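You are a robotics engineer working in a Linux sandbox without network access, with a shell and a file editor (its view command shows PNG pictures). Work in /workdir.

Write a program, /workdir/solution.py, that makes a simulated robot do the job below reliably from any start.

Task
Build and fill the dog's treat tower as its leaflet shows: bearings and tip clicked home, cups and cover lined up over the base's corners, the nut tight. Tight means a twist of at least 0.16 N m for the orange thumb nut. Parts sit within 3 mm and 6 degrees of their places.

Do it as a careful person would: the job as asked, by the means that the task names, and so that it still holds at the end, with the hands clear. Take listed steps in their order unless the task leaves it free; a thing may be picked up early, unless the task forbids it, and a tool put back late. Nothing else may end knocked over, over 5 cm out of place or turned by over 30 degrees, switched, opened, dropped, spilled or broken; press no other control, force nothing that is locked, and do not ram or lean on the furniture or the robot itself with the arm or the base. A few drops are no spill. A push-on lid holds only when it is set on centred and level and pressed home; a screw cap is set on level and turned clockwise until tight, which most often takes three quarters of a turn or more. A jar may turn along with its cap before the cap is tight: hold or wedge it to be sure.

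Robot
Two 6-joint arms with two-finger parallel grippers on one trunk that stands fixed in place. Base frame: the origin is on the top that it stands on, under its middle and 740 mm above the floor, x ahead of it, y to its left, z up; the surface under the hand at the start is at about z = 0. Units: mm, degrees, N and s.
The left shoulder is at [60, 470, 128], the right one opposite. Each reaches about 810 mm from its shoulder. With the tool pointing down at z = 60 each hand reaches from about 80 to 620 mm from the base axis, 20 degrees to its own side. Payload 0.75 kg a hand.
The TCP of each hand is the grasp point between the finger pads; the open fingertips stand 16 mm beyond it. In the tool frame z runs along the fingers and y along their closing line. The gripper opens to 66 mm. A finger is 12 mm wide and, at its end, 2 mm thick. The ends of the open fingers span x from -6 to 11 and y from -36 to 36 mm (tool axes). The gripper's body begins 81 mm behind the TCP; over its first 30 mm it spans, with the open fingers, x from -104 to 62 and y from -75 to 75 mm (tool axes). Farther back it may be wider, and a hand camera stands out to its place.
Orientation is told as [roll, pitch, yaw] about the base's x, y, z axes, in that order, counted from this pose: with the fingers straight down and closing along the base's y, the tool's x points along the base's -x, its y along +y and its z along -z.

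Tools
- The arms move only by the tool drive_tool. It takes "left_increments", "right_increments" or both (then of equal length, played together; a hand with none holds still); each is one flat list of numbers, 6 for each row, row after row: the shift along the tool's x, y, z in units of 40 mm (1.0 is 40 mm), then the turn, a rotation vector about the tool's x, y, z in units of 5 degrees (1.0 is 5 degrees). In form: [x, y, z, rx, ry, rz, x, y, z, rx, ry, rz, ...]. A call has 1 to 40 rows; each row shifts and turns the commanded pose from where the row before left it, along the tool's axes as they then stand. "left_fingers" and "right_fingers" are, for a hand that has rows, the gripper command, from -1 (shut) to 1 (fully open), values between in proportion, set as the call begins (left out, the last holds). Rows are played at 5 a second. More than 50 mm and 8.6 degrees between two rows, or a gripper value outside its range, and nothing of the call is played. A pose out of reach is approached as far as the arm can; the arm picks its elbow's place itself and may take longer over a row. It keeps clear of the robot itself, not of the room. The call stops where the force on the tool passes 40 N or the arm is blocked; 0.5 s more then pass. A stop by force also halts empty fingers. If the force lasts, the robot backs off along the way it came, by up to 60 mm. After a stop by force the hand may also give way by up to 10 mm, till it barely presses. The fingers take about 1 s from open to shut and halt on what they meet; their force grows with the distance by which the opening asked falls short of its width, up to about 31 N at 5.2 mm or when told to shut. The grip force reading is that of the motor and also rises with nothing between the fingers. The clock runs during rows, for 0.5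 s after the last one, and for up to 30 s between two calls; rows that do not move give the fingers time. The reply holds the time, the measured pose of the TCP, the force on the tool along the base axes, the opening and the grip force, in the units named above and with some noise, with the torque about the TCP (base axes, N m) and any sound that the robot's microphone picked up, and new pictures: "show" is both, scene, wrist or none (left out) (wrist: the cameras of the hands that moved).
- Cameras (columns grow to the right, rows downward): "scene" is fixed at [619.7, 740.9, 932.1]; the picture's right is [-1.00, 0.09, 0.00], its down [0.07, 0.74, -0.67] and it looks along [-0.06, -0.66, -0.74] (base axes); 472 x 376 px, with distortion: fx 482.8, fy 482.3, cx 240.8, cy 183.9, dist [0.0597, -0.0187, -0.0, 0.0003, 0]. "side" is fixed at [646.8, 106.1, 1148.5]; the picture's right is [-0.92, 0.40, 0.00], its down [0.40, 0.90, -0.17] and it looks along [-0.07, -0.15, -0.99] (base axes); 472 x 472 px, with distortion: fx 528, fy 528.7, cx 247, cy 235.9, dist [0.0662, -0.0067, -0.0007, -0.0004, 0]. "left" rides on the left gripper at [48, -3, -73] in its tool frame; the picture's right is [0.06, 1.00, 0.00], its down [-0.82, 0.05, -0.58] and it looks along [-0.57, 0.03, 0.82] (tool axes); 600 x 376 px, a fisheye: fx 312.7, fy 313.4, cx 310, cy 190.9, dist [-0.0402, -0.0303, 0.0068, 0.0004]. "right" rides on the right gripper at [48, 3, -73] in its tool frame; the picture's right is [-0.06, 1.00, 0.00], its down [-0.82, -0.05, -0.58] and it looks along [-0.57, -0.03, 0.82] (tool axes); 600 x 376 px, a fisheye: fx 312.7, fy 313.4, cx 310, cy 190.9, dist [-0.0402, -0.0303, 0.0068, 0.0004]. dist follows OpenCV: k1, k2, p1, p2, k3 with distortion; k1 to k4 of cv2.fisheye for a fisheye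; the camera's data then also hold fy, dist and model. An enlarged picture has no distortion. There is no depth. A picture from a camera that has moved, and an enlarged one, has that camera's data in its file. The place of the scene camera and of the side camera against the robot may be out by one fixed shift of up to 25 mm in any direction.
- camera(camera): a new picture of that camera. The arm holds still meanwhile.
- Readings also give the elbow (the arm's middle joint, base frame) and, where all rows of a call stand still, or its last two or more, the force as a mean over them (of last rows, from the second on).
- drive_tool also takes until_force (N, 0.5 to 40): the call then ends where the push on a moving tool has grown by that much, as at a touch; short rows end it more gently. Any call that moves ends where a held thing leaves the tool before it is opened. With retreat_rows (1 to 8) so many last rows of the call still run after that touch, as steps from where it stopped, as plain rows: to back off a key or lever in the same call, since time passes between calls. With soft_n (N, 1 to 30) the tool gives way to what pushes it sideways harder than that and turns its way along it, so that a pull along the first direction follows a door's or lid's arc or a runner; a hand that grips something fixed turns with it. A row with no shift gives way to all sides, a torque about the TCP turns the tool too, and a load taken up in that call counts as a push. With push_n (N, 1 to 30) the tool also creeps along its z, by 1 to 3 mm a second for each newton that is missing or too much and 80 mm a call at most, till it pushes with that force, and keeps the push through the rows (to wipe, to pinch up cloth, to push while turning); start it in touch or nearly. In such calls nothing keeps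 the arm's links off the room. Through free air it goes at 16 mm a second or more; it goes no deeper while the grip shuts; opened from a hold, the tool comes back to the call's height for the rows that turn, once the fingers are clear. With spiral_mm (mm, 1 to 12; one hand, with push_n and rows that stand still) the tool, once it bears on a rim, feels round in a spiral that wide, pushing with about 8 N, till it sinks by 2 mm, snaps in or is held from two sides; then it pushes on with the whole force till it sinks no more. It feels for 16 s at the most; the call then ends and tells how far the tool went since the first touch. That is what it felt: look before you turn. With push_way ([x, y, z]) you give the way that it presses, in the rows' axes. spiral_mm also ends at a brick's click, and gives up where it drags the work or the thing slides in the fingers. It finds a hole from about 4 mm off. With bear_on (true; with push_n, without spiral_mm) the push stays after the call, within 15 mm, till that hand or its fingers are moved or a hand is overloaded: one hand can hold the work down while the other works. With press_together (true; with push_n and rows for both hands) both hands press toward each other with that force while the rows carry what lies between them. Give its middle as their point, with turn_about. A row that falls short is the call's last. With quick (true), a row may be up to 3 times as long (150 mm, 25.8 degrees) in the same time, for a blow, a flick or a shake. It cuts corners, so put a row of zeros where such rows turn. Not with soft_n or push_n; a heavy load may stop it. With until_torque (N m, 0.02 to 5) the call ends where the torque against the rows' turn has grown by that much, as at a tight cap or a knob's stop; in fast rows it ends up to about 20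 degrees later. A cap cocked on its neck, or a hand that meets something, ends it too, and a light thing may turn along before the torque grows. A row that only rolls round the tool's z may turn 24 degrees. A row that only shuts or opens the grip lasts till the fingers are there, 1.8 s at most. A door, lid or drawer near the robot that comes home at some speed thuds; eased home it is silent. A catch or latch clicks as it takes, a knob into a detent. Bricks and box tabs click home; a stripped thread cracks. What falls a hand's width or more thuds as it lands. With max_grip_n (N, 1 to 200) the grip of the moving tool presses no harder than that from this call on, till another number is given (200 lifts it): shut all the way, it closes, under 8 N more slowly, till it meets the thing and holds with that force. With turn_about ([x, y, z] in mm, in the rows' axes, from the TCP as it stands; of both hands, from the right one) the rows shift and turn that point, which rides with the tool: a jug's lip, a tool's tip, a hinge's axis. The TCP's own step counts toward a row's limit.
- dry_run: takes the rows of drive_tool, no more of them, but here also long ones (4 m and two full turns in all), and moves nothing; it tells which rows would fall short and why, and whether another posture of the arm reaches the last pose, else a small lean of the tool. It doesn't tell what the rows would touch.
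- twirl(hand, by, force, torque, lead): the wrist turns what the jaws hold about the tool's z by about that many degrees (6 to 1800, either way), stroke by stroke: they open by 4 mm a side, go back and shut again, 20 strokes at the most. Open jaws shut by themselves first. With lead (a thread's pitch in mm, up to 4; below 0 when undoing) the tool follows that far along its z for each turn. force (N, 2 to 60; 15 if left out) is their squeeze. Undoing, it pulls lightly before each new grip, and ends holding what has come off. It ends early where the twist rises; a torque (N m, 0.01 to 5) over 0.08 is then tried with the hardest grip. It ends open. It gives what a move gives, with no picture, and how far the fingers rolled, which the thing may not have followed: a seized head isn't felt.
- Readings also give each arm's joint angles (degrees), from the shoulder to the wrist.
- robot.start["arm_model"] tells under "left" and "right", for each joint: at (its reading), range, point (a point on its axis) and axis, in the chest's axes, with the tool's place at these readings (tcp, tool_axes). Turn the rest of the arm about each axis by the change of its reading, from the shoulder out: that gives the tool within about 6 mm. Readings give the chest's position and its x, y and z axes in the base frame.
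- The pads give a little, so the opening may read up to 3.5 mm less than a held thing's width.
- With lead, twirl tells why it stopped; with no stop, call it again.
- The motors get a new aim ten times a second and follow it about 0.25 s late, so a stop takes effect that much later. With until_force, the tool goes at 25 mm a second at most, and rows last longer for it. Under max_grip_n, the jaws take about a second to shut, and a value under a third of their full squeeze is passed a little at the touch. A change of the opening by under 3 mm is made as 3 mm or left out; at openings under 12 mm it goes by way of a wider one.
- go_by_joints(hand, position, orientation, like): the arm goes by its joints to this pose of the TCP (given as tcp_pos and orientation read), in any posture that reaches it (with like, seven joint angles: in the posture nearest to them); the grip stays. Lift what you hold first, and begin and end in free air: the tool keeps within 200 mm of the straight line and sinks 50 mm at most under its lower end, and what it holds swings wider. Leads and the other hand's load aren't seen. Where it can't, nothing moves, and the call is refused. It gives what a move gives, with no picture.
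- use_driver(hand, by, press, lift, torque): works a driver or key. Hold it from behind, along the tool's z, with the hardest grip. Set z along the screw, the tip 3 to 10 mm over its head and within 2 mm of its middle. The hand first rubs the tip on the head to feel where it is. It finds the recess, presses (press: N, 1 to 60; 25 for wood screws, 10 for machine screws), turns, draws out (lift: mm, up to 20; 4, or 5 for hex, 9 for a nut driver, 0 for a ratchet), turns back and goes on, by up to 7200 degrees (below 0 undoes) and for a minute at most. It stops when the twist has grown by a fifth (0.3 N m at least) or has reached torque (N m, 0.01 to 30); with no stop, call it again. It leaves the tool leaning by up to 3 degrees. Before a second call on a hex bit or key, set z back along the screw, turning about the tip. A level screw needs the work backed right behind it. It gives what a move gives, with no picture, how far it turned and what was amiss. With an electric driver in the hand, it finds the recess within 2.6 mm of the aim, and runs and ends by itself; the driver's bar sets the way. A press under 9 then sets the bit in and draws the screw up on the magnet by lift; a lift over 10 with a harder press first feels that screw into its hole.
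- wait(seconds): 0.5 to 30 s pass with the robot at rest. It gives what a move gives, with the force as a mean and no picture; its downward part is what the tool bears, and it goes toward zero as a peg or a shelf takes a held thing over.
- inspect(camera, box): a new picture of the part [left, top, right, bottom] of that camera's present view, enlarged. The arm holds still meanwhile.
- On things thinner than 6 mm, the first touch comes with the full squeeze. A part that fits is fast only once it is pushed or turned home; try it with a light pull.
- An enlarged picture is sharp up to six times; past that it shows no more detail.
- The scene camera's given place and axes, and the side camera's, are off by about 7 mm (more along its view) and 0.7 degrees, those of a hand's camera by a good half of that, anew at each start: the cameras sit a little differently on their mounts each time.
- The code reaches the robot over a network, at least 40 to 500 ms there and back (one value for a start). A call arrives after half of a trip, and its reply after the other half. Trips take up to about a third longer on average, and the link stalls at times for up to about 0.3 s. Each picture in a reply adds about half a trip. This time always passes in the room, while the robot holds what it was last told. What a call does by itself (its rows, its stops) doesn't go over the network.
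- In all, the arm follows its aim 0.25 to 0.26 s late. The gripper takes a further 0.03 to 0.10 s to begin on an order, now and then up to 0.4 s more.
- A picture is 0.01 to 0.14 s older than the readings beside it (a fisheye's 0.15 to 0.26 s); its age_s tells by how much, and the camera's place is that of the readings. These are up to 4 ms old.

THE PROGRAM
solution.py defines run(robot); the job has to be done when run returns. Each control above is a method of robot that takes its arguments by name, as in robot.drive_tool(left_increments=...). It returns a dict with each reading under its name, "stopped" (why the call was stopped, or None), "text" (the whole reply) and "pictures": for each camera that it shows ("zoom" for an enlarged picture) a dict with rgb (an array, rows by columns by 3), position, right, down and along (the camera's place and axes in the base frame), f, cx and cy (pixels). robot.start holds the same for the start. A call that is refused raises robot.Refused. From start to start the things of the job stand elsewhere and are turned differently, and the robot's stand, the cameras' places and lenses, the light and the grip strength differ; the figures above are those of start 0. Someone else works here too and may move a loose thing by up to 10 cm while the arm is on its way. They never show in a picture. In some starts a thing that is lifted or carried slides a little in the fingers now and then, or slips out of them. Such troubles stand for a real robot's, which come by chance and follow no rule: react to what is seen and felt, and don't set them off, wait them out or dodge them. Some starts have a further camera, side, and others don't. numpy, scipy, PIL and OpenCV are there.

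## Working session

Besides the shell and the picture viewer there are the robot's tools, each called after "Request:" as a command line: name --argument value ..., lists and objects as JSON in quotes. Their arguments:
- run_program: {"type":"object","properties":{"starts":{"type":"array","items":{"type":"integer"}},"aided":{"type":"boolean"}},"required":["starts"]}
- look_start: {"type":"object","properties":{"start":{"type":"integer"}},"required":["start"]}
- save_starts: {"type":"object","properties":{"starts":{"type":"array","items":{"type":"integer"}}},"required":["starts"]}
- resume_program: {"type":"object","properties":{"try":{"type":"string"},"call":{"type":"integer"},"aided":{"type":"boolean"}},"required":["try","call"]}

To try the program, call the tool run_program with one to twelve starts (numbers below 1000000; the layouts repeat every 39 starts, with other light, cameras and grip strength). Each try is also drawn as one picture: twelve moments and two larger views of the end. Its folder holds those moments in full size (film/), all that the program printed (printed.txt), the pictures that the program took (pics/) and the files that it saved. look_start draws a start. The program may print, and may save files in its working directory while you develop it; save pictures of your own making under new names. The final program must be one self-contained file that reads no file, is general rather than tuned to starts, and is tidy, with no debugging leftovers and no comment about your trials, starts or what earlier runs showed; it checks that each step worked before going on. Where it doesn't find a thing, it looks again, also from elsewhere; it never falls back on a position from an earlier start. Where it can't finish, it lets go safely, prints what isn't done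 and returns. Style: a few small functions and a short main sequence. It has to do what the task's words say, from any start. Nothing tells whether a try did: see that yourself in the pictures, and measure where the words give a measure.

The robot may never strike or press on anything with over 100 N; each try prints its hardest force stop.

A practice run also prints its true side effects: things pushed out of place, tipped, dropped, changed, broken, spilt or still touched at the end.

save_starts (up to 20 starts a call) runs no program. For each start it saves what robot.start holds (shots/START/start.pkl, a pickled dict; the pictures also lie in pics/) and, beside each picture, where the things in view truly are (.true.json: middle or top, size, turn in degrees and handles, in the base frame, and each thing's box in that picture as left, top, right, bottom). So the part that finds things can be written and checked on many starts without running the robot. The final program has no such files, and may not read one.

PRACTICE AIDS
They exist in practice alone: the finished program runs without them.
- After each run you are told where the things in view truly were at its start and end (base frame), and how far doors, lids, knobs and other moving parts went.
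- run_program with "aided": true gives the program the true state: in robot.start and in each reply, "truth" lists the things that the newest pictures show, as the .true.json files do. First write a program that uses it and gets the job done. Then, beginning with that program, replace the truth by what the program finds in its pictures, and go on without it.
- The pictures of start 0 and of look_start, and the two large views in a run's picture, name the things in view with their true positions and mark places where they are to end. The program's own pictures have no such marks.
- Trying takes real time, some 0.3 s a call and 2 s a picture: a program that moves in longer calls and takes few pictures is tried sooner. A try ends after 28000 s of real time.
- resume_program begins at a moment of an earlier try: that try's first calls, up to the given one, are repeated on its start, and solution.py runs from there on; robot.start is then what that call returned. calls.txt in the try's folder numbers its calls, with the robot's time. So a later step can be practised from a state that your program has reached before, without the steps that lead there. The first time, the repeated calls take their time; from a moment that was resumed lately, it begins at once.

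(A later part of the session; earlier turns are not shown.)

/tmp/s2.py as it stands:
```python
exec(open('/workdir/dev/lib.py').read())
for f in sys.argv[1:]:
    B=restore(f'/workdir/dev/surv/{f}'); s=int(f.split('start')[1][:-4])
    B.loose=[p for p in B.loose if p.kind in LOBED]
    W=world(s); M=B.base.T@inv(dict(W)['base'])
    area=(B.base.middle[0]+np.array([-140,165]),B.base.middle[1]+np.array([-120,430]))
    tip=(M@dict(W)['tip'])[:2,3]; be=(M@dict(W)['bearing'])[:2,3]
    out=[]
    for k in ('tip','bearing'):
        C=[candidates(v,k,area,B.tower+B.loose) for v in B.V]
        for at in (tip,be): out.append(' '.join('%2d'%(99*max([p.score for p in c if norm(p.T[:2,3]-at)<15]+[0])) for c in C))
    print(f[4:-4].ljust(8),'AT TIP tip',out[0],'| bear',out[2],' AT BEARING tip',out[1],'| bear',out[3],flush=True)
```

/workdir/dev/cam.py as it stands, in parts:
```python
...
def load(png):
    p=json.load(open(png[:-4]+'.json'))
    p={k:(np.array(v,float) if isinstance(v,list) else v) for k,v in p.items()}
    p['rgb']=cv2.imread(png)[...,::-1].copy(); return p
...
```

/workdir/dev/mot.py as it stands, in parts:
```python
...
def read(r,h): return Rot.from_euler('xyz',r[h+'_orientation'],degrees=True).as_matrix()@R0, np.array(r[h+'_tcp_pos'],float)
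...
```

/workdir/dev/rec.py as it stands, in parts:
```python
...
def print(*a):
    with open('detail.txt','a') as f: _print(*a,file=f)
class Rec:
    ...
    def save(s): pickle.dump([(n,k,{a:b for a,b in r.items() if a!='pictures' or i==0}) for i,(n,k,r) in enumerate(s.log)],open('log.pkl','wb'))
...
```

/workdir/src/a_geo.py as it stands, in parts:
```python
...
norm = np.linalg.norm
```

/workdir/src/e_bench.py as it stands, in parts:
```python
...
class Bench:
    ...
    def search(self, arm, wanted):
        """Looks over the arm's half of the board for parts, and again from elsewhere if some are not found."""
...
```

View /workdir/runs/058_start3207/film.png

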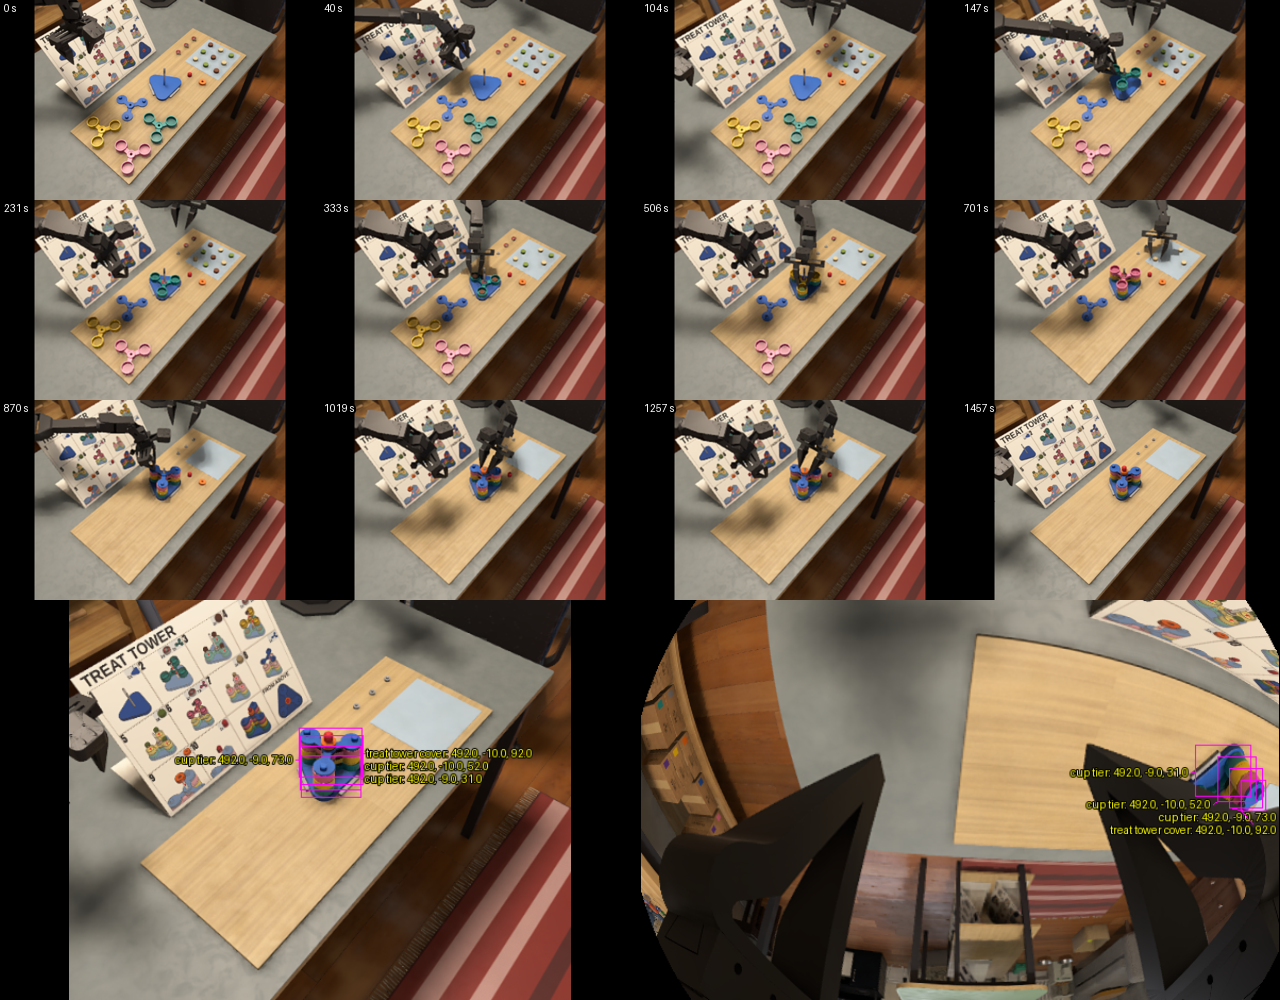

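```bash
cd /workdir && cat > /tmp/m.py <<'E'
import numpy as np
# start: rod xy (bearing), tier yaws, cover yaw, treats per tier (cups at -60, 60, 180)
D={
3200:((505.7,-9),(90,91,89),90,[(529,-50),(529,32),(457,-9),(528,-52),(529,31),(458,-9),(529,-51),(528,33),(457,-8)]),
3201:((505,-9),(90,89,90),91,[(529,-51),(529,32),(456,-9),(529,-51),(530,31),(456,-7),(530,-51),(529,31),(457,-9)]),
3202:((505,-9),(89,89,89),89,[(528,-52),(528,32),(456,-8),(527,-52),(530,32),(456,-8),(527,-53),(529,33),(456,-8)]),
3203:((505,-9.3),(89,89,90),90,[(528,-51),(529,31),(456,-9),(528,-51),(528,32),(456,-8),(528,-52),(526,32),(454,-9)]),
3204:((504,-9),(88,88,87),89,[(528,-52),(529,31),(456,-8),(528,-51),(528,32),(456,-6),(526,-52),(529,31),(456,-7)]),
3205:((505,-9),(89,89,91),91,[(528,-51),(529,31),(457,-10),(528,-52),(529,31),(457,-9),(531,-51),(527,33),(458,-10)]),
3206:((505,-9),(89,90,88),90,[(529,-51),(529,32),(457,-9),(530,-52),(530,32),(457,-9),(530,-51),(529,33),(458,-7)]),
3207:((504,-10),(88,90,89),90,[(527,-51),(528,29),(456,-9),(532,-55),(528,32),(455,-8),(527,-53),(530,31),(456,-9)]),
3208:((505,-9),(90,90,90),91,[(530,-52),(528,32),(457,-9),(528,-52),(529,32),(456,-10),(528,-51),(528,32),(457,-8)]),
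3209:((505,-9.3),(89,89,91),90,[(529,-52),(529,31),(457,-9),(528,-52),(529,32),(456,-9),(529,-52),(528,30),(458,-10)]),
3210:((505,-9),(90,89,89),89,[(530,-51),(529,33),(458,-9),(529,-51),(529,32),(457,-8),(530,-51),(529,32),(459,-9)]),
3211:((505,-9.3),(89,89,90),91,[(528,-49),(528,32),(457,-8),(528,-51),(528,33),(456,-7),(530,-51),(529,32),(457,-8)]),
}
for s,(rod,yaws,cov,tr) in D.items():
    o=[]
    for k,p in enumerate(tr):
        a=np.radians(yaws[k//3]-90+(-60,60,180)[k%3])
        o.append(np.hypot(*(np.array(p)-rod-48*np.array([np.cos(a),np.sin(a)]))))
    print(s,np.round(o,1),'max',round(max(o),1),'| worst layer turn',max(abs(y-90) for y in (*yaws,cov)))
E
python3 /tmp/m.py
for d in runs/058_*; do echo $d calls $(wc -l < $d/calls.txt) pics $(ls $d/pics/*.png 2>/dev/null| wc -l) kinds: $(awk '{print $4}' $d/calls.txt | sort | uniq -c | tr '\n' ' '); done; awk 'NF>4' runs/058_*/calls.txt | head
```

```text
3200 [0.9 0.9 0.7 3.1 2.  0.9 0.  2.6 0.7] max 3.1 | worst layer turn 1
3201 [0.4 0.6 1.  0.7 1.2 1.5 1.1 1.6 0. ] max 1.6 | worst layer turn 1
3202 [1.1 1.7 1.  1.6 0.3 1.  2.4 1.1 1. ] max 2.4 | worst layer turn 1
3203 [0.4 1.1 1.1 0.4 1.7 1.1 1.5 3.  3. ] max 3.0 | worst layer turn 1
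3204 [1.6 0.8 0.7 1.5 1.5 1.3 0.3 1.2 0.5] max 1.6 | worst layer turn 3
3205 [0.3 1.4 1.8 1.1 1.4 0.8 1.5 1.3 1. ] max 1.8 | worst layer turn 1
3206 [0.7 0.7 0.8 1.7 1.2 0.  2.5 1.9 1. ] max 2.5 | worst layer turn 2
3207 [1.5 2.2 0.7 5.3 0.4 2.2 1.1 1.3 0.2] max 5.3 | worst layer turn 2
3208 [1.7 1.2 0.  1.7 0.6 1.4 1.1 1.2 1. ] max 1.7 | worst layer turn 1
3209 [1.  1.1 0.5 0.8 0.7 1.1 1.7 2.7 1. ] max 2.7 | worst layer turn 1
3210 [1.1 0.4 1.  0.7 0.7 0.2 1.7 0.7 2.2] max 2.2 | worst layer turn 1
3211 [2.3 1.7 0.5 0.4 2.1 1.8 1.  0.3 1.3] max 2.3 | worst layer turn 1
runs/058_start3200 calls 935 pics 280 kinds: 18 camera 588 drive_tool 71 go_by_joints 258 inspect
runs/058_start3201 calls 909 pics 270 kinds: 17 camera 573 drive_tool 70 go_by_joints 249 inspect
runs/058_start3202 calls 904 pics 274 kinds: 17 camera 564 drive_tool 70 go_by_joints 253 inspect
runs/058_start3203 calls 969 pics 290 kinds: 19 camera 605 drive_tool 78 go_by_joints 267 inspect
runs/058_start3204 calls 942 pics 282 kinds: 17 camera 590 drive_tool 74 go_by_joints 261 inspect
runs/058_start3205 calls 942 pics 282 kinds: 17 camera 591 drive_tool 73 go_by_joints 261 inspect
runs/058_start3206 calls 967 pics 286 kinds: 18 camera 610 drive_tool 75 go_by_joints 264 inspect
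runs/058_start3207 calls 949 pics 282 kinds: 17 camera 597 drive_tool 74 go_by_joints 261 inspect
runs/058_start3208 calls 952 pics 288 kinds: 18 camera 594 drive_tool 74 go_by_joints 266 inspect
runs/058_start3209 calls 940 pics 282 kinds: 17 camera 590 drive_tool 72 go_by_joints 261 inspect
runs/058_start3210 calls 935 pics 280 kinds: 23 camera 587 drive_tool 72 go_by_joints 253 inspect
runs/058_start3211 calls 916 pics 274 kinds: 17 camera 575 drive_tool 71 go_by_joints 253 inspect
```

```bash
cd /workdir && python3 - <<'E'
from PIL import Image
import glob
ims=[]
for d in sorted(glob.glob('runs/058_*')):
    im=Image.open(d+'/film.png').convert('RGB')
    ims.append(im.crop((0,600,640,1000)).resize((480,300)))
W=Image.new('RGB',(480*4,300*3))
for k,im in enumerate(ims): W.paste(im,(480*(k%4),300*(k//4)))
W.save('/tmp/ends.png')
E
ls runs/058_start3207/pics | head -8; ls runs/058_start3207/pics | tail -12
```

```text
000_left.json
000_left.png
000_right.json
000_right.png
000_scene.json
000_scene.png
000_side.json
000_side.png
983_zoom.json
983_zoom.png
984_zoom.json
984_zoom.png
996_zoom.json
996_zoom.png
997_zoom.json
997_zoom.png
998_zoom.json
998_zoom.png
999_zoom.json
999_zoom.png
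```

View /tmp/ends.png

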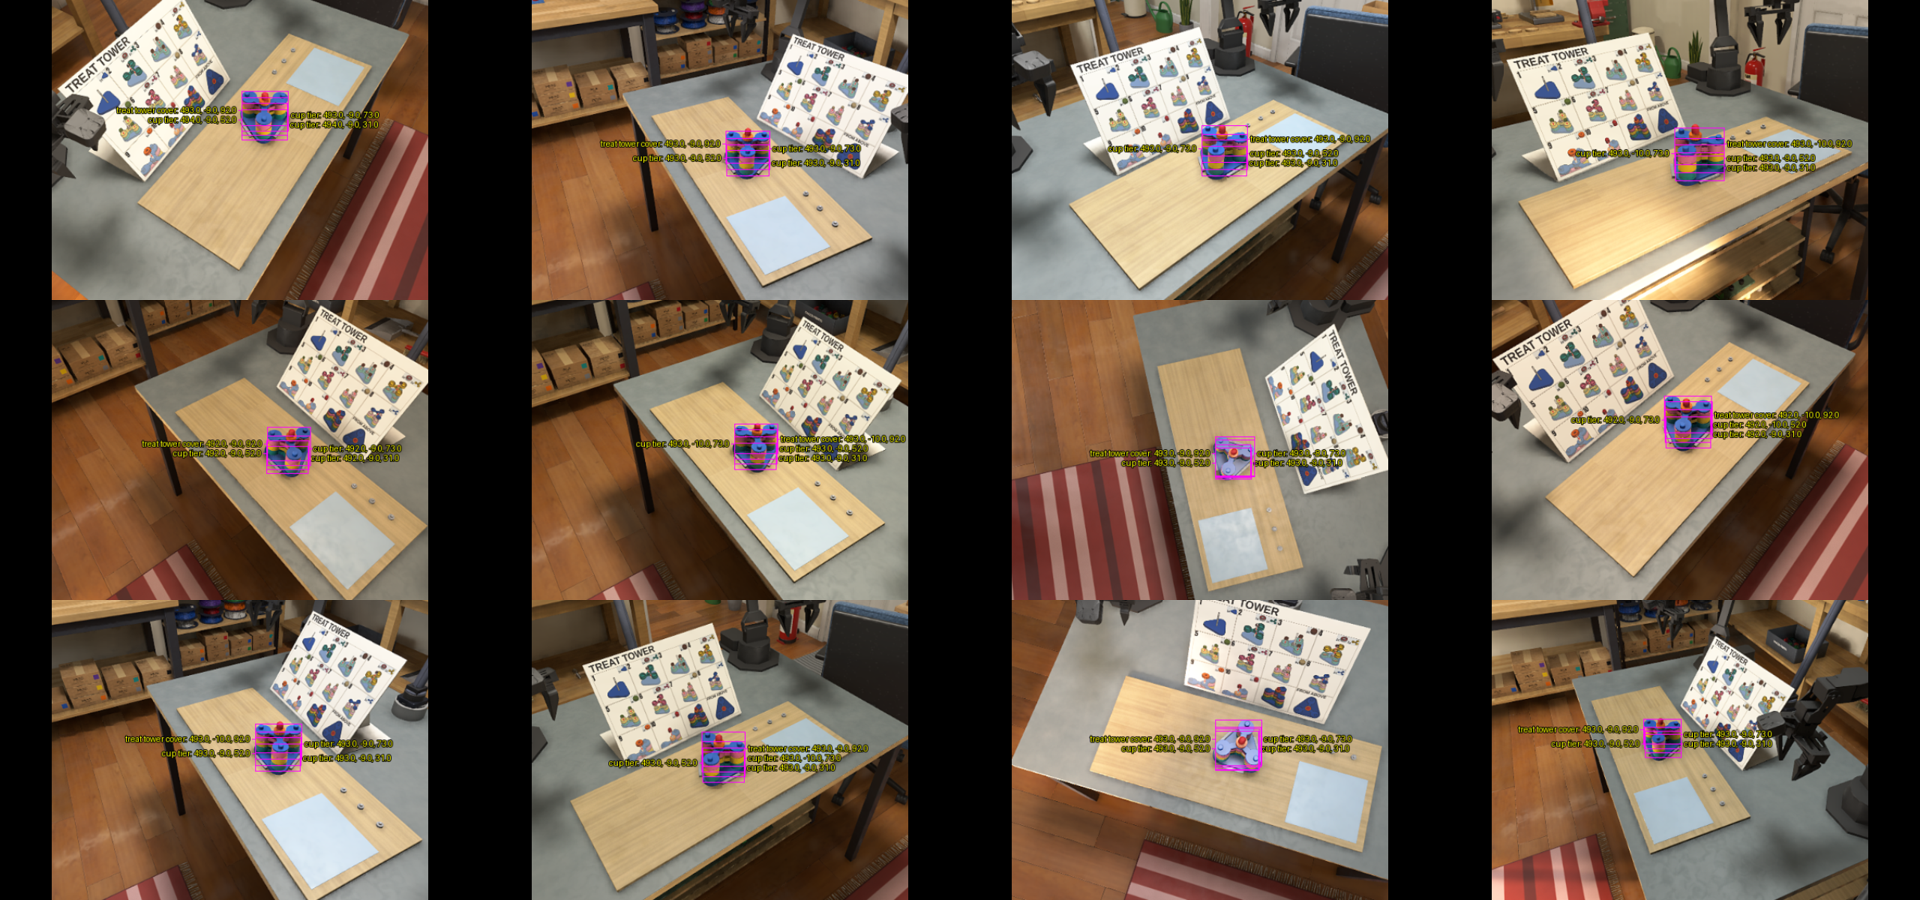

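```bash
cd /workdir && cat dev/s2.py && cat dev/rec.py | head -80 && cat dev/main.py && ls dev && grep -n "DEV" src/*.py | head -40
```

```text
import sys,cv2,numpy as np,glob
# s2.py RUN cols H k... : the k-th pictures that the program took
run=sys.argv[1]; cols=int(sys.argv[2]); H=int(sys.argv[3]); ims=[]
F=sorted(glob.glob(f'/workdir/runs/{run}/pics/*.png'),key=lambda f:int(f.split('/')[-1].split('_')[0]))[3:]
for n in sys.argv[4:]:
    im=cv2.imread(F[int(n)]); s=H/im.shape[0]; s=min(s,1.2*H/im.shape[1]); im=cv2.resize(im,None,fx=s,fy=s,interpolation=cv2.INTER_AREA); cv2.putText(im,n,(4,16),0,0.6,(0,0,255),2); ims.append(im)
W=max(i.shape[1] for i in ims); ims=[cv2.copyMakeBorder(i,0,H-i.shape[0],0,W-i.shape[1],0) for i in ims]
while len(ims)%cols: ims.append(ims[0]*0)
cv2.imwrite('/tmp/a.png',np.vstack([np.hstack(ims[k:k+cols]) for k in range(0,len(ims),cols)]))
import pickle,time,os
np.set_printoptions(precision=2,suppress=True,linewidth=170)
_print=print
def print(*a):
    with open('detail.txt','a') as f: _print(*a,file=f)
class Rec:
    """dev: records every call"""
    def __init__(s,robot): s.r=robot; s.start=robot.start; s.Refused=robot.Refused; s.log=[('start',{},robot.start)]; s.first=0; s.notes=[]
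    def __getattr__(s,n):
        f=getattr(s.r,n)
        def g(**k):
            t=time.time(); r=f(**k); WALL[n]=WALL.get(n,0)+time.time()-t; s.log.append((n,k,{a:b for a,b in r.items() if a not in ('pictures','truth')}))
            if r.get('stopped'): print('STOP call',s.n,r['stopped'][:110]); SUMMARY.append('STOP %d %s'%(s.n,r['stopped'].split(':')[1][:30]))
            for l in r['text'].splitlines():
                if l.startswith('heard') and 'snap' not in l: print('call',s.n,l); SUMMARY.append('%d %s'%(s.n,l))
            if r.get('truth'): s.truth(r['truth'])
            return r
        return g
    def truth(s,t):
        t=t['things'] if isinstance(t,dict) else t
        rows=sorted((x['centre'][2],x['centre'][0]//20,x['centre'][1]//20,x['name'][:3],x['centre'],x['yaw'],x['tilt']) for x in t if x['centre'][2]>26 and abs(x['centre'][1])<120 and x['centre'][0]>380 and ('treat' in x['name'] or 'tier' in x['name']))
        line=' '.join('%s(%d,%d,%d|%d%s)'%(r[3],*r[4],r[5],'/%d'%r[6] if r[6] else '') for r in rows)
        if line!=getattr(s,'__dict__').get('lastline'): s.lastline=line; print('TRUTH',s.n,line)
    def save(s): pickle.dump([(n,k,{a:b for a,b in r.items() if a!='pictures' or i==0}) for i,(n,k,r) in enumerate(s.log)],open('log.pkl','wb'))
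    @property
    def n(s): return s.first+len(s.log)-1
def checkpoint(B,name):
    class P(pickle.Pickler):
        def persistent_id(s,o):
            if isinstance(o,Rec) or type(o).__name__=='Replay': return ('robot',0)
            if isinstance(o,type) and globals().get(o.__name__) is o and o.__module__==Rec.__module__: return ('cls',o.__name__)
            if isinstance(o,Shape):
                k=[k for k,v in SHAPES.items() if v is o]; return ('shape',k[0])
    with open(f'{name}.pkl','wb') as f: P(f).dump(B)
def restore(path,robot=None):
    class U(pickle.Unpickler):
        def persistent_load(s,p): return robot if p[0]=='robot' else globals()[p[1]] if p[0]=='cls' else SHAPES[p[1]]
    return U(open(path,'rb')).load()
def mark(B,name):
    B.calls=B.robot.n; checkpoint(B,'state_'+name); print('#',name,'call',B.calls)
def SYNC(B,robot): pass
def begin(robot,state=None):
    robot=Rec(robot)
    if state:
        B=restore(f'/workdir/runs/{state}.pkl',robot); robot.first=B.calls; B.left.other,B.right.other=B.right,B.left; B.left.clicked=B.right.clicked=False; SYNC(B,robot)
    else: B=Bench(robot)
    BENCH[:]=[B]; return B
import copy
DEVLOG=[]; WAS=[]; BENCH=[]
SUMMARY=[]; WALL={}; STATE=None; UNTIL=None
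def DEV(tag,**k):
    n='d%03d'%(len(DEVLOG)+1)
    if tag in ('SLIP','BIND','missed','found'): SUMMARY.append(tag+' '+' '.join(str(v) for kk,v in k.items() if kk in ('kind','at')))
    if tag=='was': WAS[:]=[k['T']]; return
    if tag=='align': k['was']=WAS[0]
    if tag=='sight':
        print(n,'sight',k['part'].kind,'%.2f'%k['score'],gap(k['was'],k['part'].T)*[1,1,1,57,57,57],np.array(k['all'])); shot(tag,[(k['view'],k['part'].shape,k['part'])])
    elif tag=='align':
        B=k['bench']; print(n,'align',k['part'].kind,np.array(k['scores'][:2]),gap(k['was'],k['part'].T)*[1,1,1,57,57,57],'at',k['part'].T[:3,3]-B.base.T[:3,3],'cams',*[(apply(a.lens.T@inv(a.mount),PINCH)-apply(a.T,PINCH)).round(1) for a in B.arms]); shot(tag,k['sights'])
    elif tag=='guess':
        g=gap(k['part'].T,k['best'])*[1,1,1,57,57,57]
        if np.abs(g).max()>3: print('guess',k['part'].kind,g)
    elif tag=='cup':
        p=k['part']; B=BENCH[0]; tier=[t for t in B.tower if t.kind in TIERS][-1]; t=Part(tier.kind,tier.T); t.doubt=(0,0,0,0,0,3)
        q=Part(p.kind,p.T); q.doubt=(4,4,0.5,0,0,0); top=Shape(p.kind,[drum(11.1,10,13,0.8)],hidden=lambda p:p[:,2]<11.5)
        for v in k['views']: v.pose.doubt=(1,1,1,.1,.1,.1)
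        fit([(v,top,q) for v in k['views']]+[(v,t.shape,t) for v in k['views']],(6,5,4,3,2,1.5,1,0.7))
        print(n,'cup',p.kind,k['scores'],'lies',(q.T-t.T@inv(tier.T)@p.T)[:2,3].round(1),'tier turned %.1f'%(yaw_of(t.T)-yaw_of(tier.T))); shot(tag,[(v,top,q) for v in k['views']])
    elif tag=='release':
        a=k['arm']; T=a.T@a.hold; tier=[t for t in BENCH[0].tower if t.kind in TIERS][-1]; print('release drop %.1f'%(T[2,3]-tier.T[2,3]-FLOOR),'tilt',(T[:2,2]*57).round(0))
    elif tag=='twist': print('twist h %.1f %d %.2f w %.1f'%(k['h'],k['swing'],k['twist'],k['arm'].width),*said(k['arm']))
    elif tag=='pic': DEVLOG.append(tag); cv2.imwrite('d%03d_pic.jpg'%len(DEVLOG),k['view'].picture['rgb'][...,::-1])
    elif tag in ('down','shut') and norm(apply(k['arm'].T,PINCH)-apply(k['goal'],PINCH))<2.5: pass
    elif 'goal' in k:
        a=k['arm']; print(tag,'off',apply(a.T,PINCH)-apply(k['goal'],PINCH),'w',a.width,'F',a.force,' '.join(said(a)))
    else: print(tag,k)
def shot(tag,sights):
    ims=[]
    for view in {id(s[0]):s[0] for s in sights}.values():
        im=np.ascontiguousarray(view.picture['rgb'][...,::-1])
def run(robot):
    import traceback
    B=begin(robot,STATE); steps=leaflet()[getattr(B,'stage',0):]; t0=time.time()
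    try:
        while steps:
            name,step,*details=steps[0]
            step(B,*details); steps.pop(0)
            B.stage=len(leaflet())-len(steps); mark(B,name.replace(' ','_').replace("tier's_",''))
            if name.startswith('finding'): SUMMARY.append('%d parts, worst %.2f'%(len(B.loose),min(p.score for p in B.loose)))
            if name==UNTIL: break
    except Trouble as trouble:
        print('TROUBLE',trouble); SUMMARY.append('TROUBLE %s in %s'%(trouble,steps[0][0]))
    except Exception:
        SUMMARY.append(traceback.format_exc()[-900:])
    finally:
        try: stand_clear(B)
        finally: B.robot.save(); _print('SUMMARY from %s, %.0f s'%(time.strftime('%H:%M:%S',time.gmtime(t0)),time.time()-t0),{k:round(v) for k,v in WALL.items()},'cpu %.0f:'%time.process_time(),' | '.join(SUMMARY))
build.py
calls.py
cam.py
clear.py
clear2.py
col.py
dims.py
dims2.py
final.py
fing.py
kin.py
leaf.py
leaflets.pkl
lib.py
m.py
main.py
mot.py
plot.py
rec.py
s.py
s2.py
stats.py
t_cup.py
t_drift.py
t_find.py
t_hand.py
t_lie.py
t_red.py
t_room.py
t_scene.py
t_search.py
t_survey.py
x1.py
x2.py
x3.py
x4.py
x5.py
x6.py
x7.py
x8.py
src/e_bench.py:101:        DEV('visit', kind=part.kind, arm=arm.name, score=round(score, 2))
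src/f_work.py:45:    DEV('was', T=part.T)
src/f_work.py:48:    DEV('align', sights=sights, scores=scores, part=part, bench=bench)
src/f_work.py:83:    DEV('cup', views=views, part=part, scores=np.array(scores))
src/f_work.py:146:    DEV('sight', view=view, part=seen, was=part.T, score=seen.score, all=[guess.score for guess in guesses])
src/f_work.py:156:    DEV('down', arm=arm, goal=goal)
src/f_work.py:159:        DEV('missed', arm=arm, goal=goal)
src/f_work.py:197:    DEV('way', room=round(clearance(bench, part, np.vstack(swept)), 1))
src/f_work.py:225:        DEV('peck', arm=arm, goal=holding(arm, lifted(end, height)))
src/f_work.py:241:            DEV('BIND', arm=arm, goal=holding(arm, on_rod(bench, arm, part, goal)))
src/f_work.py:268:        DEV('push%d' % force, arm=arm, goal=T)
src/f_work.py:305:    DEV('yaws', yaws=np.array([twist_of(bench, part) for part in layers]), h=round(height_of(bench, layers[-1].T), 1))
src/f_work.py:368:            DEV('twist', h=height, swing=swing, twist=twist, arm=arm)
src/f_work.py:399:        DEV('settle', arm=arm, goal=goal)
src/f_work.py:419:    DEV('release', arm=arm, goal=goal)
src/f_work.py:431:    DEV('pic', view=view)
src/f_work.py:435:    DEV('found', at=found[0].T[:3, 3], score=found[0].score)
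src/f_work.py:452:            DEV('SLIP', kind=kind, at=slip.args[0][:3, 3] - bench.base.T[:3, 3])
```

```bash
cd /workdir && python3 - <<'E'
import glob,json,os,re,numpy as np
fs=sorted(glob.glob('runs/058_start3207/pics/*.json'),key=lambda f:int(os.path.basename(f).split('_')[0]))
print(open(fs[60]).read()[:600])
for k,f in enumerate(fs):
    if 105<=k<=150:
        j=json.load(open(f)); print(k,os.path.basename(f),np.round(j['position']),round(j['f']))
E
```

```text
{"position": [555.5, 243.6, 92.6], "right": [0.5477, 0.8367, 0.0093], "down": [0.1998, -0.1416, 0.9696], "along": [0.8125, -0.5291, -0.2447], "f": 1160.8, "cx": 243.6, "cy": 932.5, "age_s": 0.178}
105 324_zoom.json [455.  63. 172.] 1567
106 325_zoom.json [ 416. -237.  253.] 2238
107 331_zoom.json [455.  61. 155.] 365
108 332_zoom.json [ 416. -237.  254.] 1134
109 333_zoom.json [455.  61. 155.] 1551
110 334_zoom.json [ 416. -237.  254.] 2238
111 355_zoom.json [440. 228. 245.] 1142
112 356_zoom.json [ 416. -237.  254.] 1126
113 357_zoom.json [440. 228. 245.] 2238
114 358_zoom.json [ 416. -237.  254.] 2238
115 362_zoom.json [513. 258.  94.] 1249
116 371_zoom.json [488.  37. 164.] 304
117 372_zoom.json [ 416. -237.  254.] 1126
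118 373_zoom.json [488.  37. 164.] 1387
119 374_zoom.json [ 416. -237.  254.] 2238
120 382_zoom.json [481.  41. 201.] 1556
121 383_zoom.json [ 416. -237.  254.] 2238
122 387_zoom.json [481. 334.  95.] 1231
123 395_zoom.json [470. 100. 108.] 217
124 396_zoom.json [ 416. -237.  254.] 1126
125 397_zoom.json [470. 100. 108.] 1380
126 398_zoom.json [ 416. -237.  254.] 2238
127 403_zoom.json [471. 101. 202.] 1538
128 404_zoom.json [ 416. -237.  254.] 2238
129 408_zoom.json [555. 363.  93.] 1190
130 416_zoom.json [409.  67. 110.] 314
131 417_zoom.json [ 416. -237.  254.] 1126
132 418_zoom.json [409.  67. 110.] 1384
133 419_zoom.json [ 416. -237.  254.] 2238
134 425_zoom.json [407.  68. 200.] 1524
135 426_zoom.json [ 416. -237.  254.] 2238
136 431_zoom.json [441. 228. 245.] 1143
137 432_zoom.json [ 416. -237.  254.] 1126
138 433_zoom.json [441. 228. 246.] 1165
139 434_zoom.json [ 416. -237.  254.] 1157
140 438_zoom.json [ 504. -368.  113.] 421
141 447_zoom.json [441. 228. 246.] 1149
142 448_zoom.json [395. -58. 193.] 585
143 449_zoom.json [441. 228. 246.] 988
144 450_zoom.json [395. -58. 193.] 421
145 455_zoom.json [441. 228. 246.] 1141
146 456_zoom.json [396. -62. 178.] 552
147 457_zoom.json [441. 228. 246.] 1044
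148 458_zoom.json [396. -62. 178.] 420
149 465_zoom.json [441. 228. 246.] 924
150 466_zoom.json [397. -63. 131.] 283
```

```bash
cd /workdir && python3 - <<'E'
import cv2,numpy as np
ims=[]
for n in (371,373,374,382,383,396,433,434):
    im=cv2.imread(f'runs/058_start3207/pics/{n}_zoom.png'); s=min(420/im.shape[0],460/im.shape[1]); im=cv2.resize(im,None,fx=s,fy=s,interpolation=cv2.INTER_AREA); cv2.putText(im,str(n),(4,16),0,0.6,(0,0,255),2)
    ims.append(cv2.copyMakeBorder(im,0,420-im.shape[0],0,460-im.shape[1],0))
cv2.imwrite('/tmp/a.png',np.vstack([np.hstack(ims[:4]),np.hstack(ims[4:])]))
E
```

```text
(no output)
```

View /tmp/a.png

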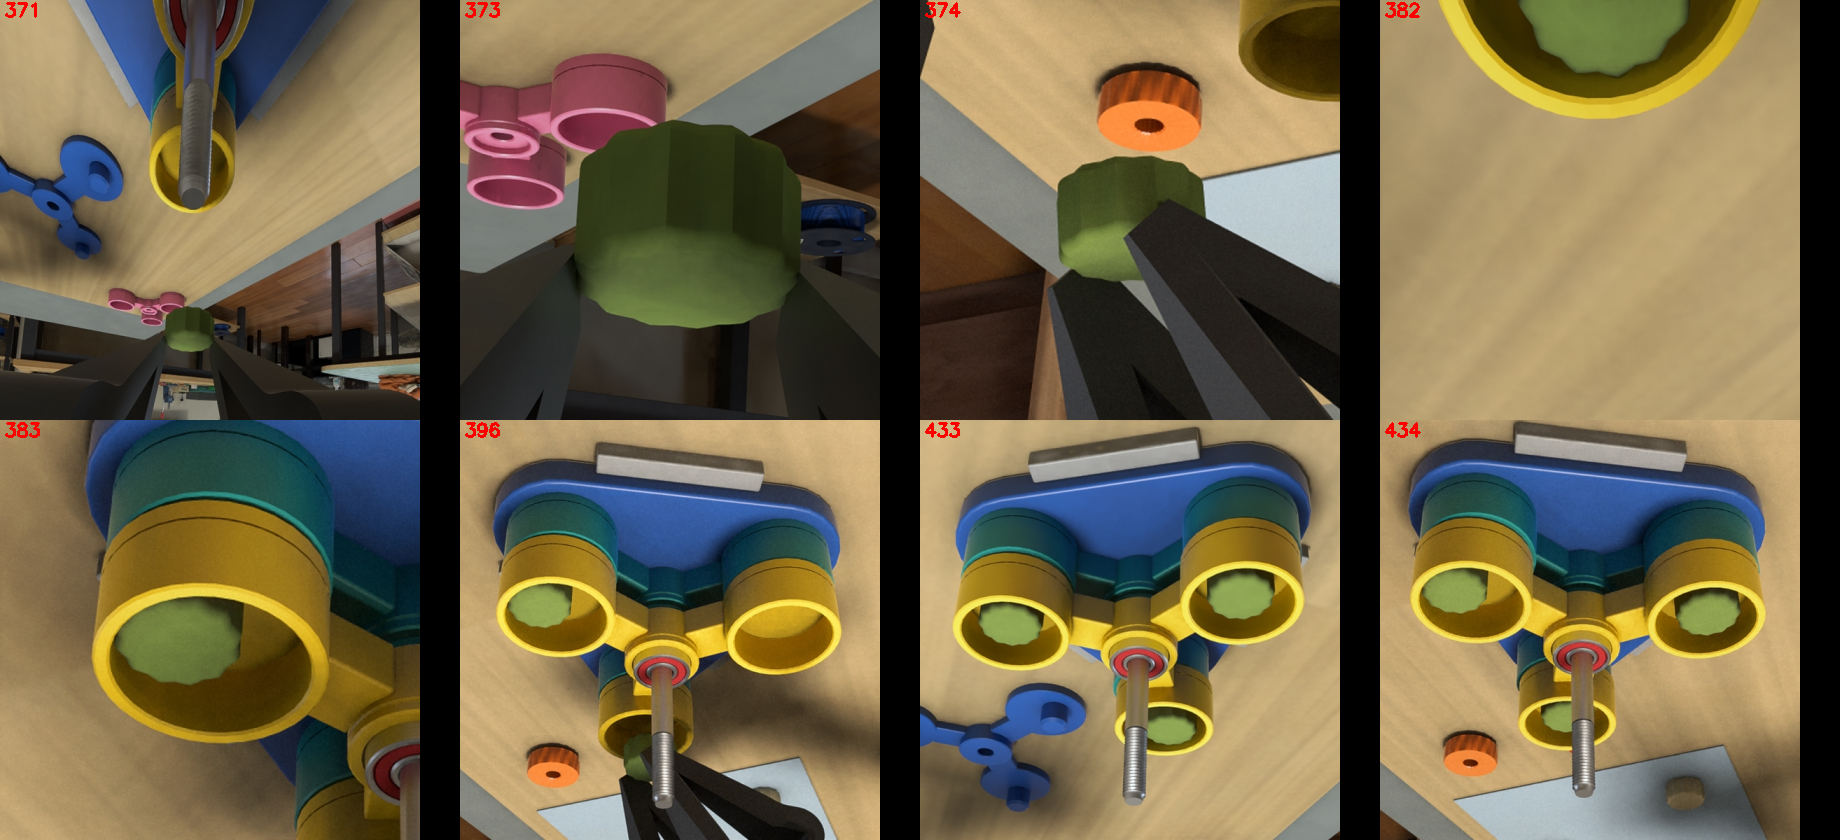

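```bash
cd /workdir && grep -h -B4 -A2 " cup " runs/057_start3101/detail.txt | cut -c1-260 | sed -n 1,40p; echo; python3 - <<'E'
import re,glob,numpy as np
rows=[]
for f in sorted(glob.glob('/workdir/runs/057_*/detail.txt')):
    L=[l for l in open(f) if ' cup ' in l]
    v=[np.array(re.search(r'lies \[(.*?)\]',l).group(1).split(),float) for l in L]
    print(f.split('/')[-2][-4:],' '.join('(%4.1f %4.1f)'%tuple(x) for x in v))
    if len(v)==9: rows.append(v)
r=np.array(rows); print('mean',r.mean(0).round(1).tolist()); print('sd',r.std(0).round(1).tolist()); n=np.linalg.norm(r,axis=2); print(np.sort(n.ravel())[-12:].round(1), n.size)
E
```

```text
TRUTH 160 cup(492,-9,31|90) liv(528,-51,35|54/11)
settle off [-0.5  -0.01 -0.06] w 21.7 F [ 0.8 -1.2  0.6] 
release drop 4.0 tilt [-4.  7.]
TRUTH 161 cup(492,-9,31|90) liv(528,-51,32|53)
d012 cup liver [0. 1.] lies [-0.7 -0.4] tier turned -0.5
d013 sight liver 0.51 [ 0.01 -0.39  3.39  0.    0.    0.  ] [0.51]
way {'room': np.float64(13.3)}
--
TRUTH 182 cup(492,-9,31|90) liv(528,-51,32|53) liv(528,32,34|134)
settle off [ 0.07  0.46 -0.35] w 21.7 F [0.6 0.1 1.4] 
release drop 2.2 tilt [ 2. -1.]
TRUTH 183 cup(492,-9,31|90) liv(528,-51,32|53) liv(528,33,32|134)
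d015 cup liver [0.   0.65] lies [-0.3 -0. ] tier turned 0.7
d016 sight liver 0.45 [-0.59 -1.58  2.8   0.    0.    0.  ] [0.45]
way {'room': np.float64(15.6)}
--
TRUTH 205 cup(492,-9,31|90) liv(528,-51,32|53) liv(528,33,32|134) liv(457,-9,34|-169)
settle off [ 0.26  0.28 -0.03] w 21.3 F [0.3 0.4 1.8] 
release drop 2.5 tilt [ 2. -2.]
TRUTH 206 cup(492,-9,31|90) liv(456,-9,32|-169) liv(528,-51,32|53) liv(528,33,32|134)
d018 cup liver [0. 1.] lies [-0.1 -0.2] tier turned 0.6
d019 align teal [0.77 0.81] [ 0.03  0.29 -3.5   0.08  0.1   0.28] at [ 0.03  0.29 11.5 ] cams [ 1.2 -0.5 -0.7] [-0.8  0.4 -1.6]
yaws {'yaws': array([0.28]), 'h': np.float64(11.5)}
--
TRUTH 337 cup(492,-9,31|90) liv(456,-9,32|-169) liv(528,-50,32|53) liv(528,33,32|134) cup(492,-9,52|89) spi(529,-51,55|91)
settle off [ 0.64 -0.47 -0.66] w 21.7 F [0.  0.3 1.3] 
release drop 2.8 tilt [ 3. -1.]
TRUTH 338 cup(492,-9,31|90) liv(456,-9,32|-169) liv(528,-50,32|53) liv(528,33,32|134) cup(492,-9,52|89) spi(529,-51,53|91)
d033 cup spinach [0. 1.] lies [ 1.1 -1. ] tier turned -0.8
d034 sight spinach 0.56 [-0.44 -2.6   3.28  0.    0.    0.  ] [0.56]
way {'room': np.float64(15.6)}
--
TRUTH 360 cup(492,-9,31|90) liv(457,-9,32|-169) liv(528,-50,32|53) liv(528,33,32|134) cup(492,-9,52|91) spi(529,-51,52|92) spi(528,33,56|175)
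settle off [0.07 0.33 0.78] w 21.7 F [ 0.8 -0.3  1.8] 
release drop 3.3 tilt [ 1. -1.]
TRUTH 361 cup(492,-9,31|90) liv(457,-9,32|-169) liv(528,-50,32|53) liv(528,33,32|134) cup(492,-9,52|91) spi(529,-51,52|92) spi(528,33,53|176)
d036 cup spinach [0.   0.62] lies [ 0.5 -0.4] tier turned 1.6
d037 sight spinach 0.56 [-1.47 -0.86  4.01  0.    0.    0.  ] [0.56]
way {'room': np.float64(15.1)}
--

3101 (-0.7 -0.4) (-0.3 -0.0) (-0.1 -0.2) ( 1.1 -1.0) ( 0.5 -0.4) ( 0.5 -0.9) ( 1.3  0.9) (-0.4 -0.3) (-1.0 -1.2)
3102 ( 0.7 -0.9) ( 0.2 -0.9) (-1.1 -0.5) (-0.1 -0.7) (-0.1 -0.6) (-0.5 -0.1) (-0.8  0.7) ( 0.0  0.5) ( 1.2 -0.3)
3109 ( 0.3 -0.6) (-0.3 -0.8) (-0.2 -0.4) (-0.4 -0.3) (-0.3 -0.2) ( 0.1 -0.8) ( 0.5 -0.1) (-0.7  0.3) (-0.5  0.7)
3111 ( 1.1 -0.6) (-1.2 -0.7) ( 0.0 -0.1) (-0.2 -2.7) (-0.5  0.8) (-0.3 -0.6) (-0.5  1.6) (-0.3  0.1) ( 1.3 -1.7)
3112 ( 2.6  0.3) (-0.4 -1.2) (-0.1  0.1) (-0.8 -0.3) ( 0.9 -1.4) (-0.3 -0.7) ( 0.5 -1.3) (-0.8  0.2) (-0.4  0.7)
3113 ( 1.2 -1.2) (-0.1 -1.0) (-0.3 -0.3) ( 0.7 -0.9) (-0.6 -0.1) ( 0.2 -0.3) ( 0.2 -0.2) (-0.8 -0.2) (-0.3 -0.0)
3114 ( 1.2  0.2) ( 0.2 -0.4) (-0.2 -0.7) ( 1.3 -1.4) (-0.7 -0.2) (-0.1 -0.5) ( 0.3  0.4) (-0.3  1.3) ( 0.7  0.4)
3115 ( 0.6 -2.1) (-0.9 -1.8) (-1.1 -0.8) (-0.2 -0.8) (-0.7 -1.5) (-1.1 -0.2) ( 0.2  0.5) (-0.8  0.6) ( 1.5 -2.1)
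3116 (-0.0  0.0) (-0.5  0.2) (-0.5 -0.9) ( 0.3 -0.1) (-0.4  0.4) (-0.8  0.6) (-0.3  0.6) (-0.3 -0.2) (-0.2  0.7)
3117 ( 0.8 -0.5) (-0.5 -0.0) (-0.2  0.4) (-0.6 -2.0) ( 0.5 -0.8) (-0.2  0.3) (-0.3 -0.2) (-0.2 -0.2) (-0.7 -0.0)
3118 ( 0.3 -0.8) (-0.5 -0.3) (-0.7 -0.6) ( 0.8 -0.8) (-0.0 -0.6) ( 0.3 -0.2) ( 0.2 -0.1) (-0.5 -0.2) (-0.1 -0.4)
3119 (-0.0 -0.4) (-0.3 -0.8) (-0.2 -0.3) (-0.2  1.1) ( 0.1 -0.5) ( 0.1 -0.6) ( 0.2 -1.0) (-0.2 -0.5) ( 1.0  0.3)
mean [[0.7, -0.6], [-0.4, -0.6], [-0.4, -0.4], [0.1, -0.8], [-0.1, -0.4], [-0.2, -0.3], [0.1, 0.2], [-0.4, 0.1], [0.2, -0.2]]
sd [[0.8, 0.6], [0.4, 0.5], [0.4, 0.4], [0.7, 0.9], [0.5, 0.6], [0.4, 0.4], [0.5, 0.8], [0.3, 0.5], [0.8, 0.9]]
[1.7 1.7 1.7 1.7 1.9 2.  2.1 2.1 2.2 2.6 2.6 2.7] 108
```

```bash
cd /workdir && sed -n 72,90p src/f_work.py && sed -n 392,425p src/f_work.py && sed -n 80,120p dev/rec.py && cat dev/build.py && cat dev/lib.py
```

```text
        frames = [bench.base.T @ frame((0, 0, height), turn("z", yaw)) for height in heights for yaw in yaws]
        each.T = likeliest(views, each.shape, frames)
    return measure(bench, views, part, (0.5, 0.5, 2, 1, 1)) > 0.25


def find_in_cup(bench, part, cup):
    """Tells whether the treat lies in this cup of the top tier."""
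    part.T = lifted(cup, FLOOR)
    views = [bench.hand_view(arm, outline_of([part], 20)) for arm in bench.arms]
    spots = [view.project(apply(part.T, ring(6, 13)))[None] for view in views]
    scores = [(sample(view.likeness(part.kind), top) * view.holds(top)).mean() for view, top in zip(views, spots)]
    DEV('cup', views=views, part=part, scores=np.array(scores))
    return max(scores) > 0.25


# ---------------------------------------------------------------- handling the parts

PINCH = np.array([10.0, 0.0, TIP])      # between the corners of the fingers that are lowest when they lean
LOW = 38.0                              # a height of a carried part's foot that clears the loose ones

def settle(arm, goal):
    """Comes down on the goal over again, till the fingers come to rest close to it."""
    target = goal
    for leeway in np.linspace(0.6, 1.5, 7):
        arm.move(lifted(target, 8), target, pace=3)
        miss = apply(arm.T, PINCH) - apply(goal, PINCH)
        DEV('settle', arm=arm, goal=goal)
        if norm(miss * (1, 1, 0.6)) < leeway:
            return
        target = nudged(target, np.r_[-0.3 * np.clip(miss, -2, 2), 0, 0, 0])


def drop_in(bench, arm, part, cup):
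    """Lowers the held treat into a cup, as far as the fingers allow, and lets it go. Tells whether it lies there.

    Behind the rod the fingers come down astride it, and the hand leans more to spare its reach and to clear the rod's end."""
    place = apply(cup, (0, 0, RIM - 2.5))
    heading, lean, height, tilt = arm.heading_to(place), GRIPS[part.kind][3], place[2] + 7, 0
    if abs(wrapped(yaw_of(cup) - heading)) < 45:
        heading, lean, height, tilt = yaw_of(cup), 54 if place[2] < BOARD + ROD - 70 else lean, BOARD + ROD + 14, 8
    carry(bench, arm, part, frame((*place[:2], height), turn("ZY", heading, -tilt)))
    align(bench, arm, part)
    goal = pinching(place, heading, lean)
    x, y, z = apply(cup, part.shape.middle + (FLOOR + FALL) * UP) - apply(goal @ arm.hold, part.shape.middle)
    goal[:3, 3] += x, y, np.clip(z, -1.5, 0.5)
    settle(arm, goal)
    DEV('release', arm=arm, goal=goal)
    let_go(arm, 4)
    arm.move(arm.raised(arm.T), pace=20)
    return find_in_cup(bench, part, cup)


# ---------------------------------------------------------------- the leaflet's steps
        im=np.ascontiguousarray(view.picture['rgb'][...,::-1])
        for v,shape,pose in sights:
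            if v is view:
                P,n,k=edge_points(view,shape,pose.T)
                for u,kk in zip(view.project(apply(pose.T,P)),k): cv2.circle(im,tuple(np.round(u*16).astype(int)),16,(255,0,255) if kk else (0,255,0),-1,cv2.LINE_AA,4)
        ims.append(im)
    H=max(i.shape[0] for i in ims);W=max(i.shape[1] for i in ims)
    ims=[cv2.copyMakeBorder(i,0,H-i.shape[0],0,W-i.shape[1],0) for i in ims]
    if len(ims)>1 and len(ims)%2: ims.append(ims[0]*0)
    DEVLOG.append(tag); cv2.imwrite('d%03d_%s.jpg'%(len(DEVLOG),tag),np.vstack([np.hstack(ims[k:k+2]) for k in range(0,len(ims),2)]))
_move=Arm.move
def _logged(self,*goals,**k):
    q0=self.q.copy(); r=_move(self,*goals,**k)
    if hasattr(self.robot,'notes'): self.robot.notes.append((self.name,q0,self.aim.copy(),self.q.copy(),self.way.copy(),self.force,self.solve(goals[-1],self.q),k))
    return r
Arm.move=_logged
def said(arm):
    t=arm.reply['text']; return [l for l in t.split('\n') if not l.startswith(('left','right','time_s','chest'))]
import sys,glob
# build.py main.py  -> solution.py = src/[a-y]_*.py + main
s=''.join(open(f).read() for f in sorted(glob.glob('/workdir/src/[a-y]_*.py')))+''.join(open(f).read() for f in sys.argv[1:])
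open('/workdir/solution.py','w').write(s); compile(s,'s','exec')
import sys,glob,pickle,json,os
for _f in sorted(glob.glob('/workdir/src/[a-y]_*.py')): exec(compile(open(_f).read(),_f,'exec'))
np.set_printoptions(precision=2,suppress=True,linewidth=170)
def load(png):
    p=json.load(open(png[:-4]+'.json'))
    p={k:(np.array(v,float) if isinstance(v,list) else v) for k,v in p.items()}
    p['rgb']=cv2.imread(png)[...,::-1].copy(); return p
def overlay(view,items,txt='',sc=1):
    im=cv2.resize(np.clip(view.rgb[...,::-1],0,255).astype(np.uint8),None,fx=sc,fy=sc,interpolation=cv2.INTER_CUBIC)
    for shape,T in items:
        P,n,k=edge_points(view,shape,T)
        for u,kk in zip((view.project(apply(T,P))+0.5)*sc-0.5,k): cv2.circle(im,tuple(np.round(u*16).astype(int)),16,(255,0,255) if kk else (0,255,0),-1,cv2.LINE_AA,4)
    cv2.putText(im,txt,(4,14),0,0.5,(0,0,255),1); return im
def sheet(ims,cols,out='/tmp/a.png',sc=1):
    ims=[cv2.resize(i,None,fx=sc,fy=sc,interpolation=cv2.INTER_AREA) for i in ims]
    H=max(i.shape[0] for i in ims);W=max(i.shape[1] for i in ims)
    ims=[cv2.copyMakeBorder(i,0,H-i.shape[0],0,W-i.shape[1],0) for i in ims]
    while len(ims)%cols: ims.append(ims[0]*0)
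    cv2.imwrite(out,np.vstack([np.hstack(ims[k:k+cols]) for k in range(0,len(ims),cols)]))
def world(s=0):
    o=np.array([-50,-50,0.]) if s%39 in (22,33,36) else np.zeros(3)
    B=[('teal',(613,-170,9)),('pink',(613,-315,9)),('yellow',(467,-315,9)),('cover',(467,-170,9)),('base',(505,-10,9)),('nut',(615,105,9)),('tip',(550,105,9))]+[('bearing',(430,y,15)) for y in (180,240,300)]
    for i,y in enumerate((195,255,315)):
        for j,x in enumerate((515,570,625)): B.append((('oat','spinach','liver')[(i+j)%3],(x,y,10.5)))
    return [(n,frame(o+p)) for n,p in B]
class Rb:
    def __init__(self,s): self.start=pickle.load(open(f'/workdir/shots/{s}/start.pkl','rb'))
class Replay:
    """plays a run's replies back in order; skips to the next picture when one is asked for"""
    Refused=RuntimeError
    def __init__(s,run,i=0):
        s.run=run; s.log=pickle.load(open(f'/workdir/runs/{run}/log.pkl','rb')); s.start=s.last=s.log[0][2]; s.i=i
        calls=[j for j,l in enumerate(s.log) if l[0] in ('camera','inspect')]
        s.files=dict(zip(calls,sorted(glob.glob(f'/workdir/runs/{run}/pics/*.png'),key=lambda f:int(f.split('/')[-1].split('_')[0]))[-len(calls):]))
    def drive_tool(s,**k):
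        if s.i+1<len(s.log) and s.log[s.i+1][0] not in ('camera','inspect'): s.i+=1; s.last=s.log[s.i][2]
        return s.last
    go_by_joints=wait=drive_tool
    def camera(s,**k):
        s.i+=1
        while s.log[s.i][0] not in ('camera','inspect'): s.last=s.log[s.i][2]; s.i+=1
        name='zoom' if s.log[s.i][0]=='inspect' else s.log[s.i][1]['camera']
        return {'text':'','pictures':{name:load(s.files[s.i])}}
    inspect=camera
def replay(run,state,first=0):
    """the bench at a checkpoint of a run, with the run's replies played back"""
    R=Replay(run); B=begin(R,f'{run}/state_{state}' if '/' not in state else state); R.i=B.calls-first; return B
exec(open('/workdir/dev/rec.py').read())
os.makedirs('/tmp/w',exist_ok=True); os.chdir('/tmp/w'); print=_print
def aims_of(run,name,s=4):
    """replays the commanded pose of one arm: yields (i,call,kwargs,reply,aim,q)"""
    A=Arm(Rb(s),name); T=None
    for i,(n,k,r) in enumerate(pickle.load(open(f'/workdir/runs/{run}/log.pkl','rb'))):
        if n=='go_by_joints' and k['hand']==name: T=frame(k['position'],turn('xyz',*k['orientation'])@FINGERS_DOWN)
        elif n=='drive_tool' and name+'_increments' in k and T is not None:
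            for row in np.reshape(k[name+'_increments'],(-1,6)): T=T@frame(row[:3]*40,cv2.Rodrigues(np.radians(row[3:]*5))[0])
        else: continue
        A.note(r); yield i,n,k,r,A.solve(T,A.q,lambda q:A.chain(q)[0]),A.q,A
        if r['stopped']: T=None
```

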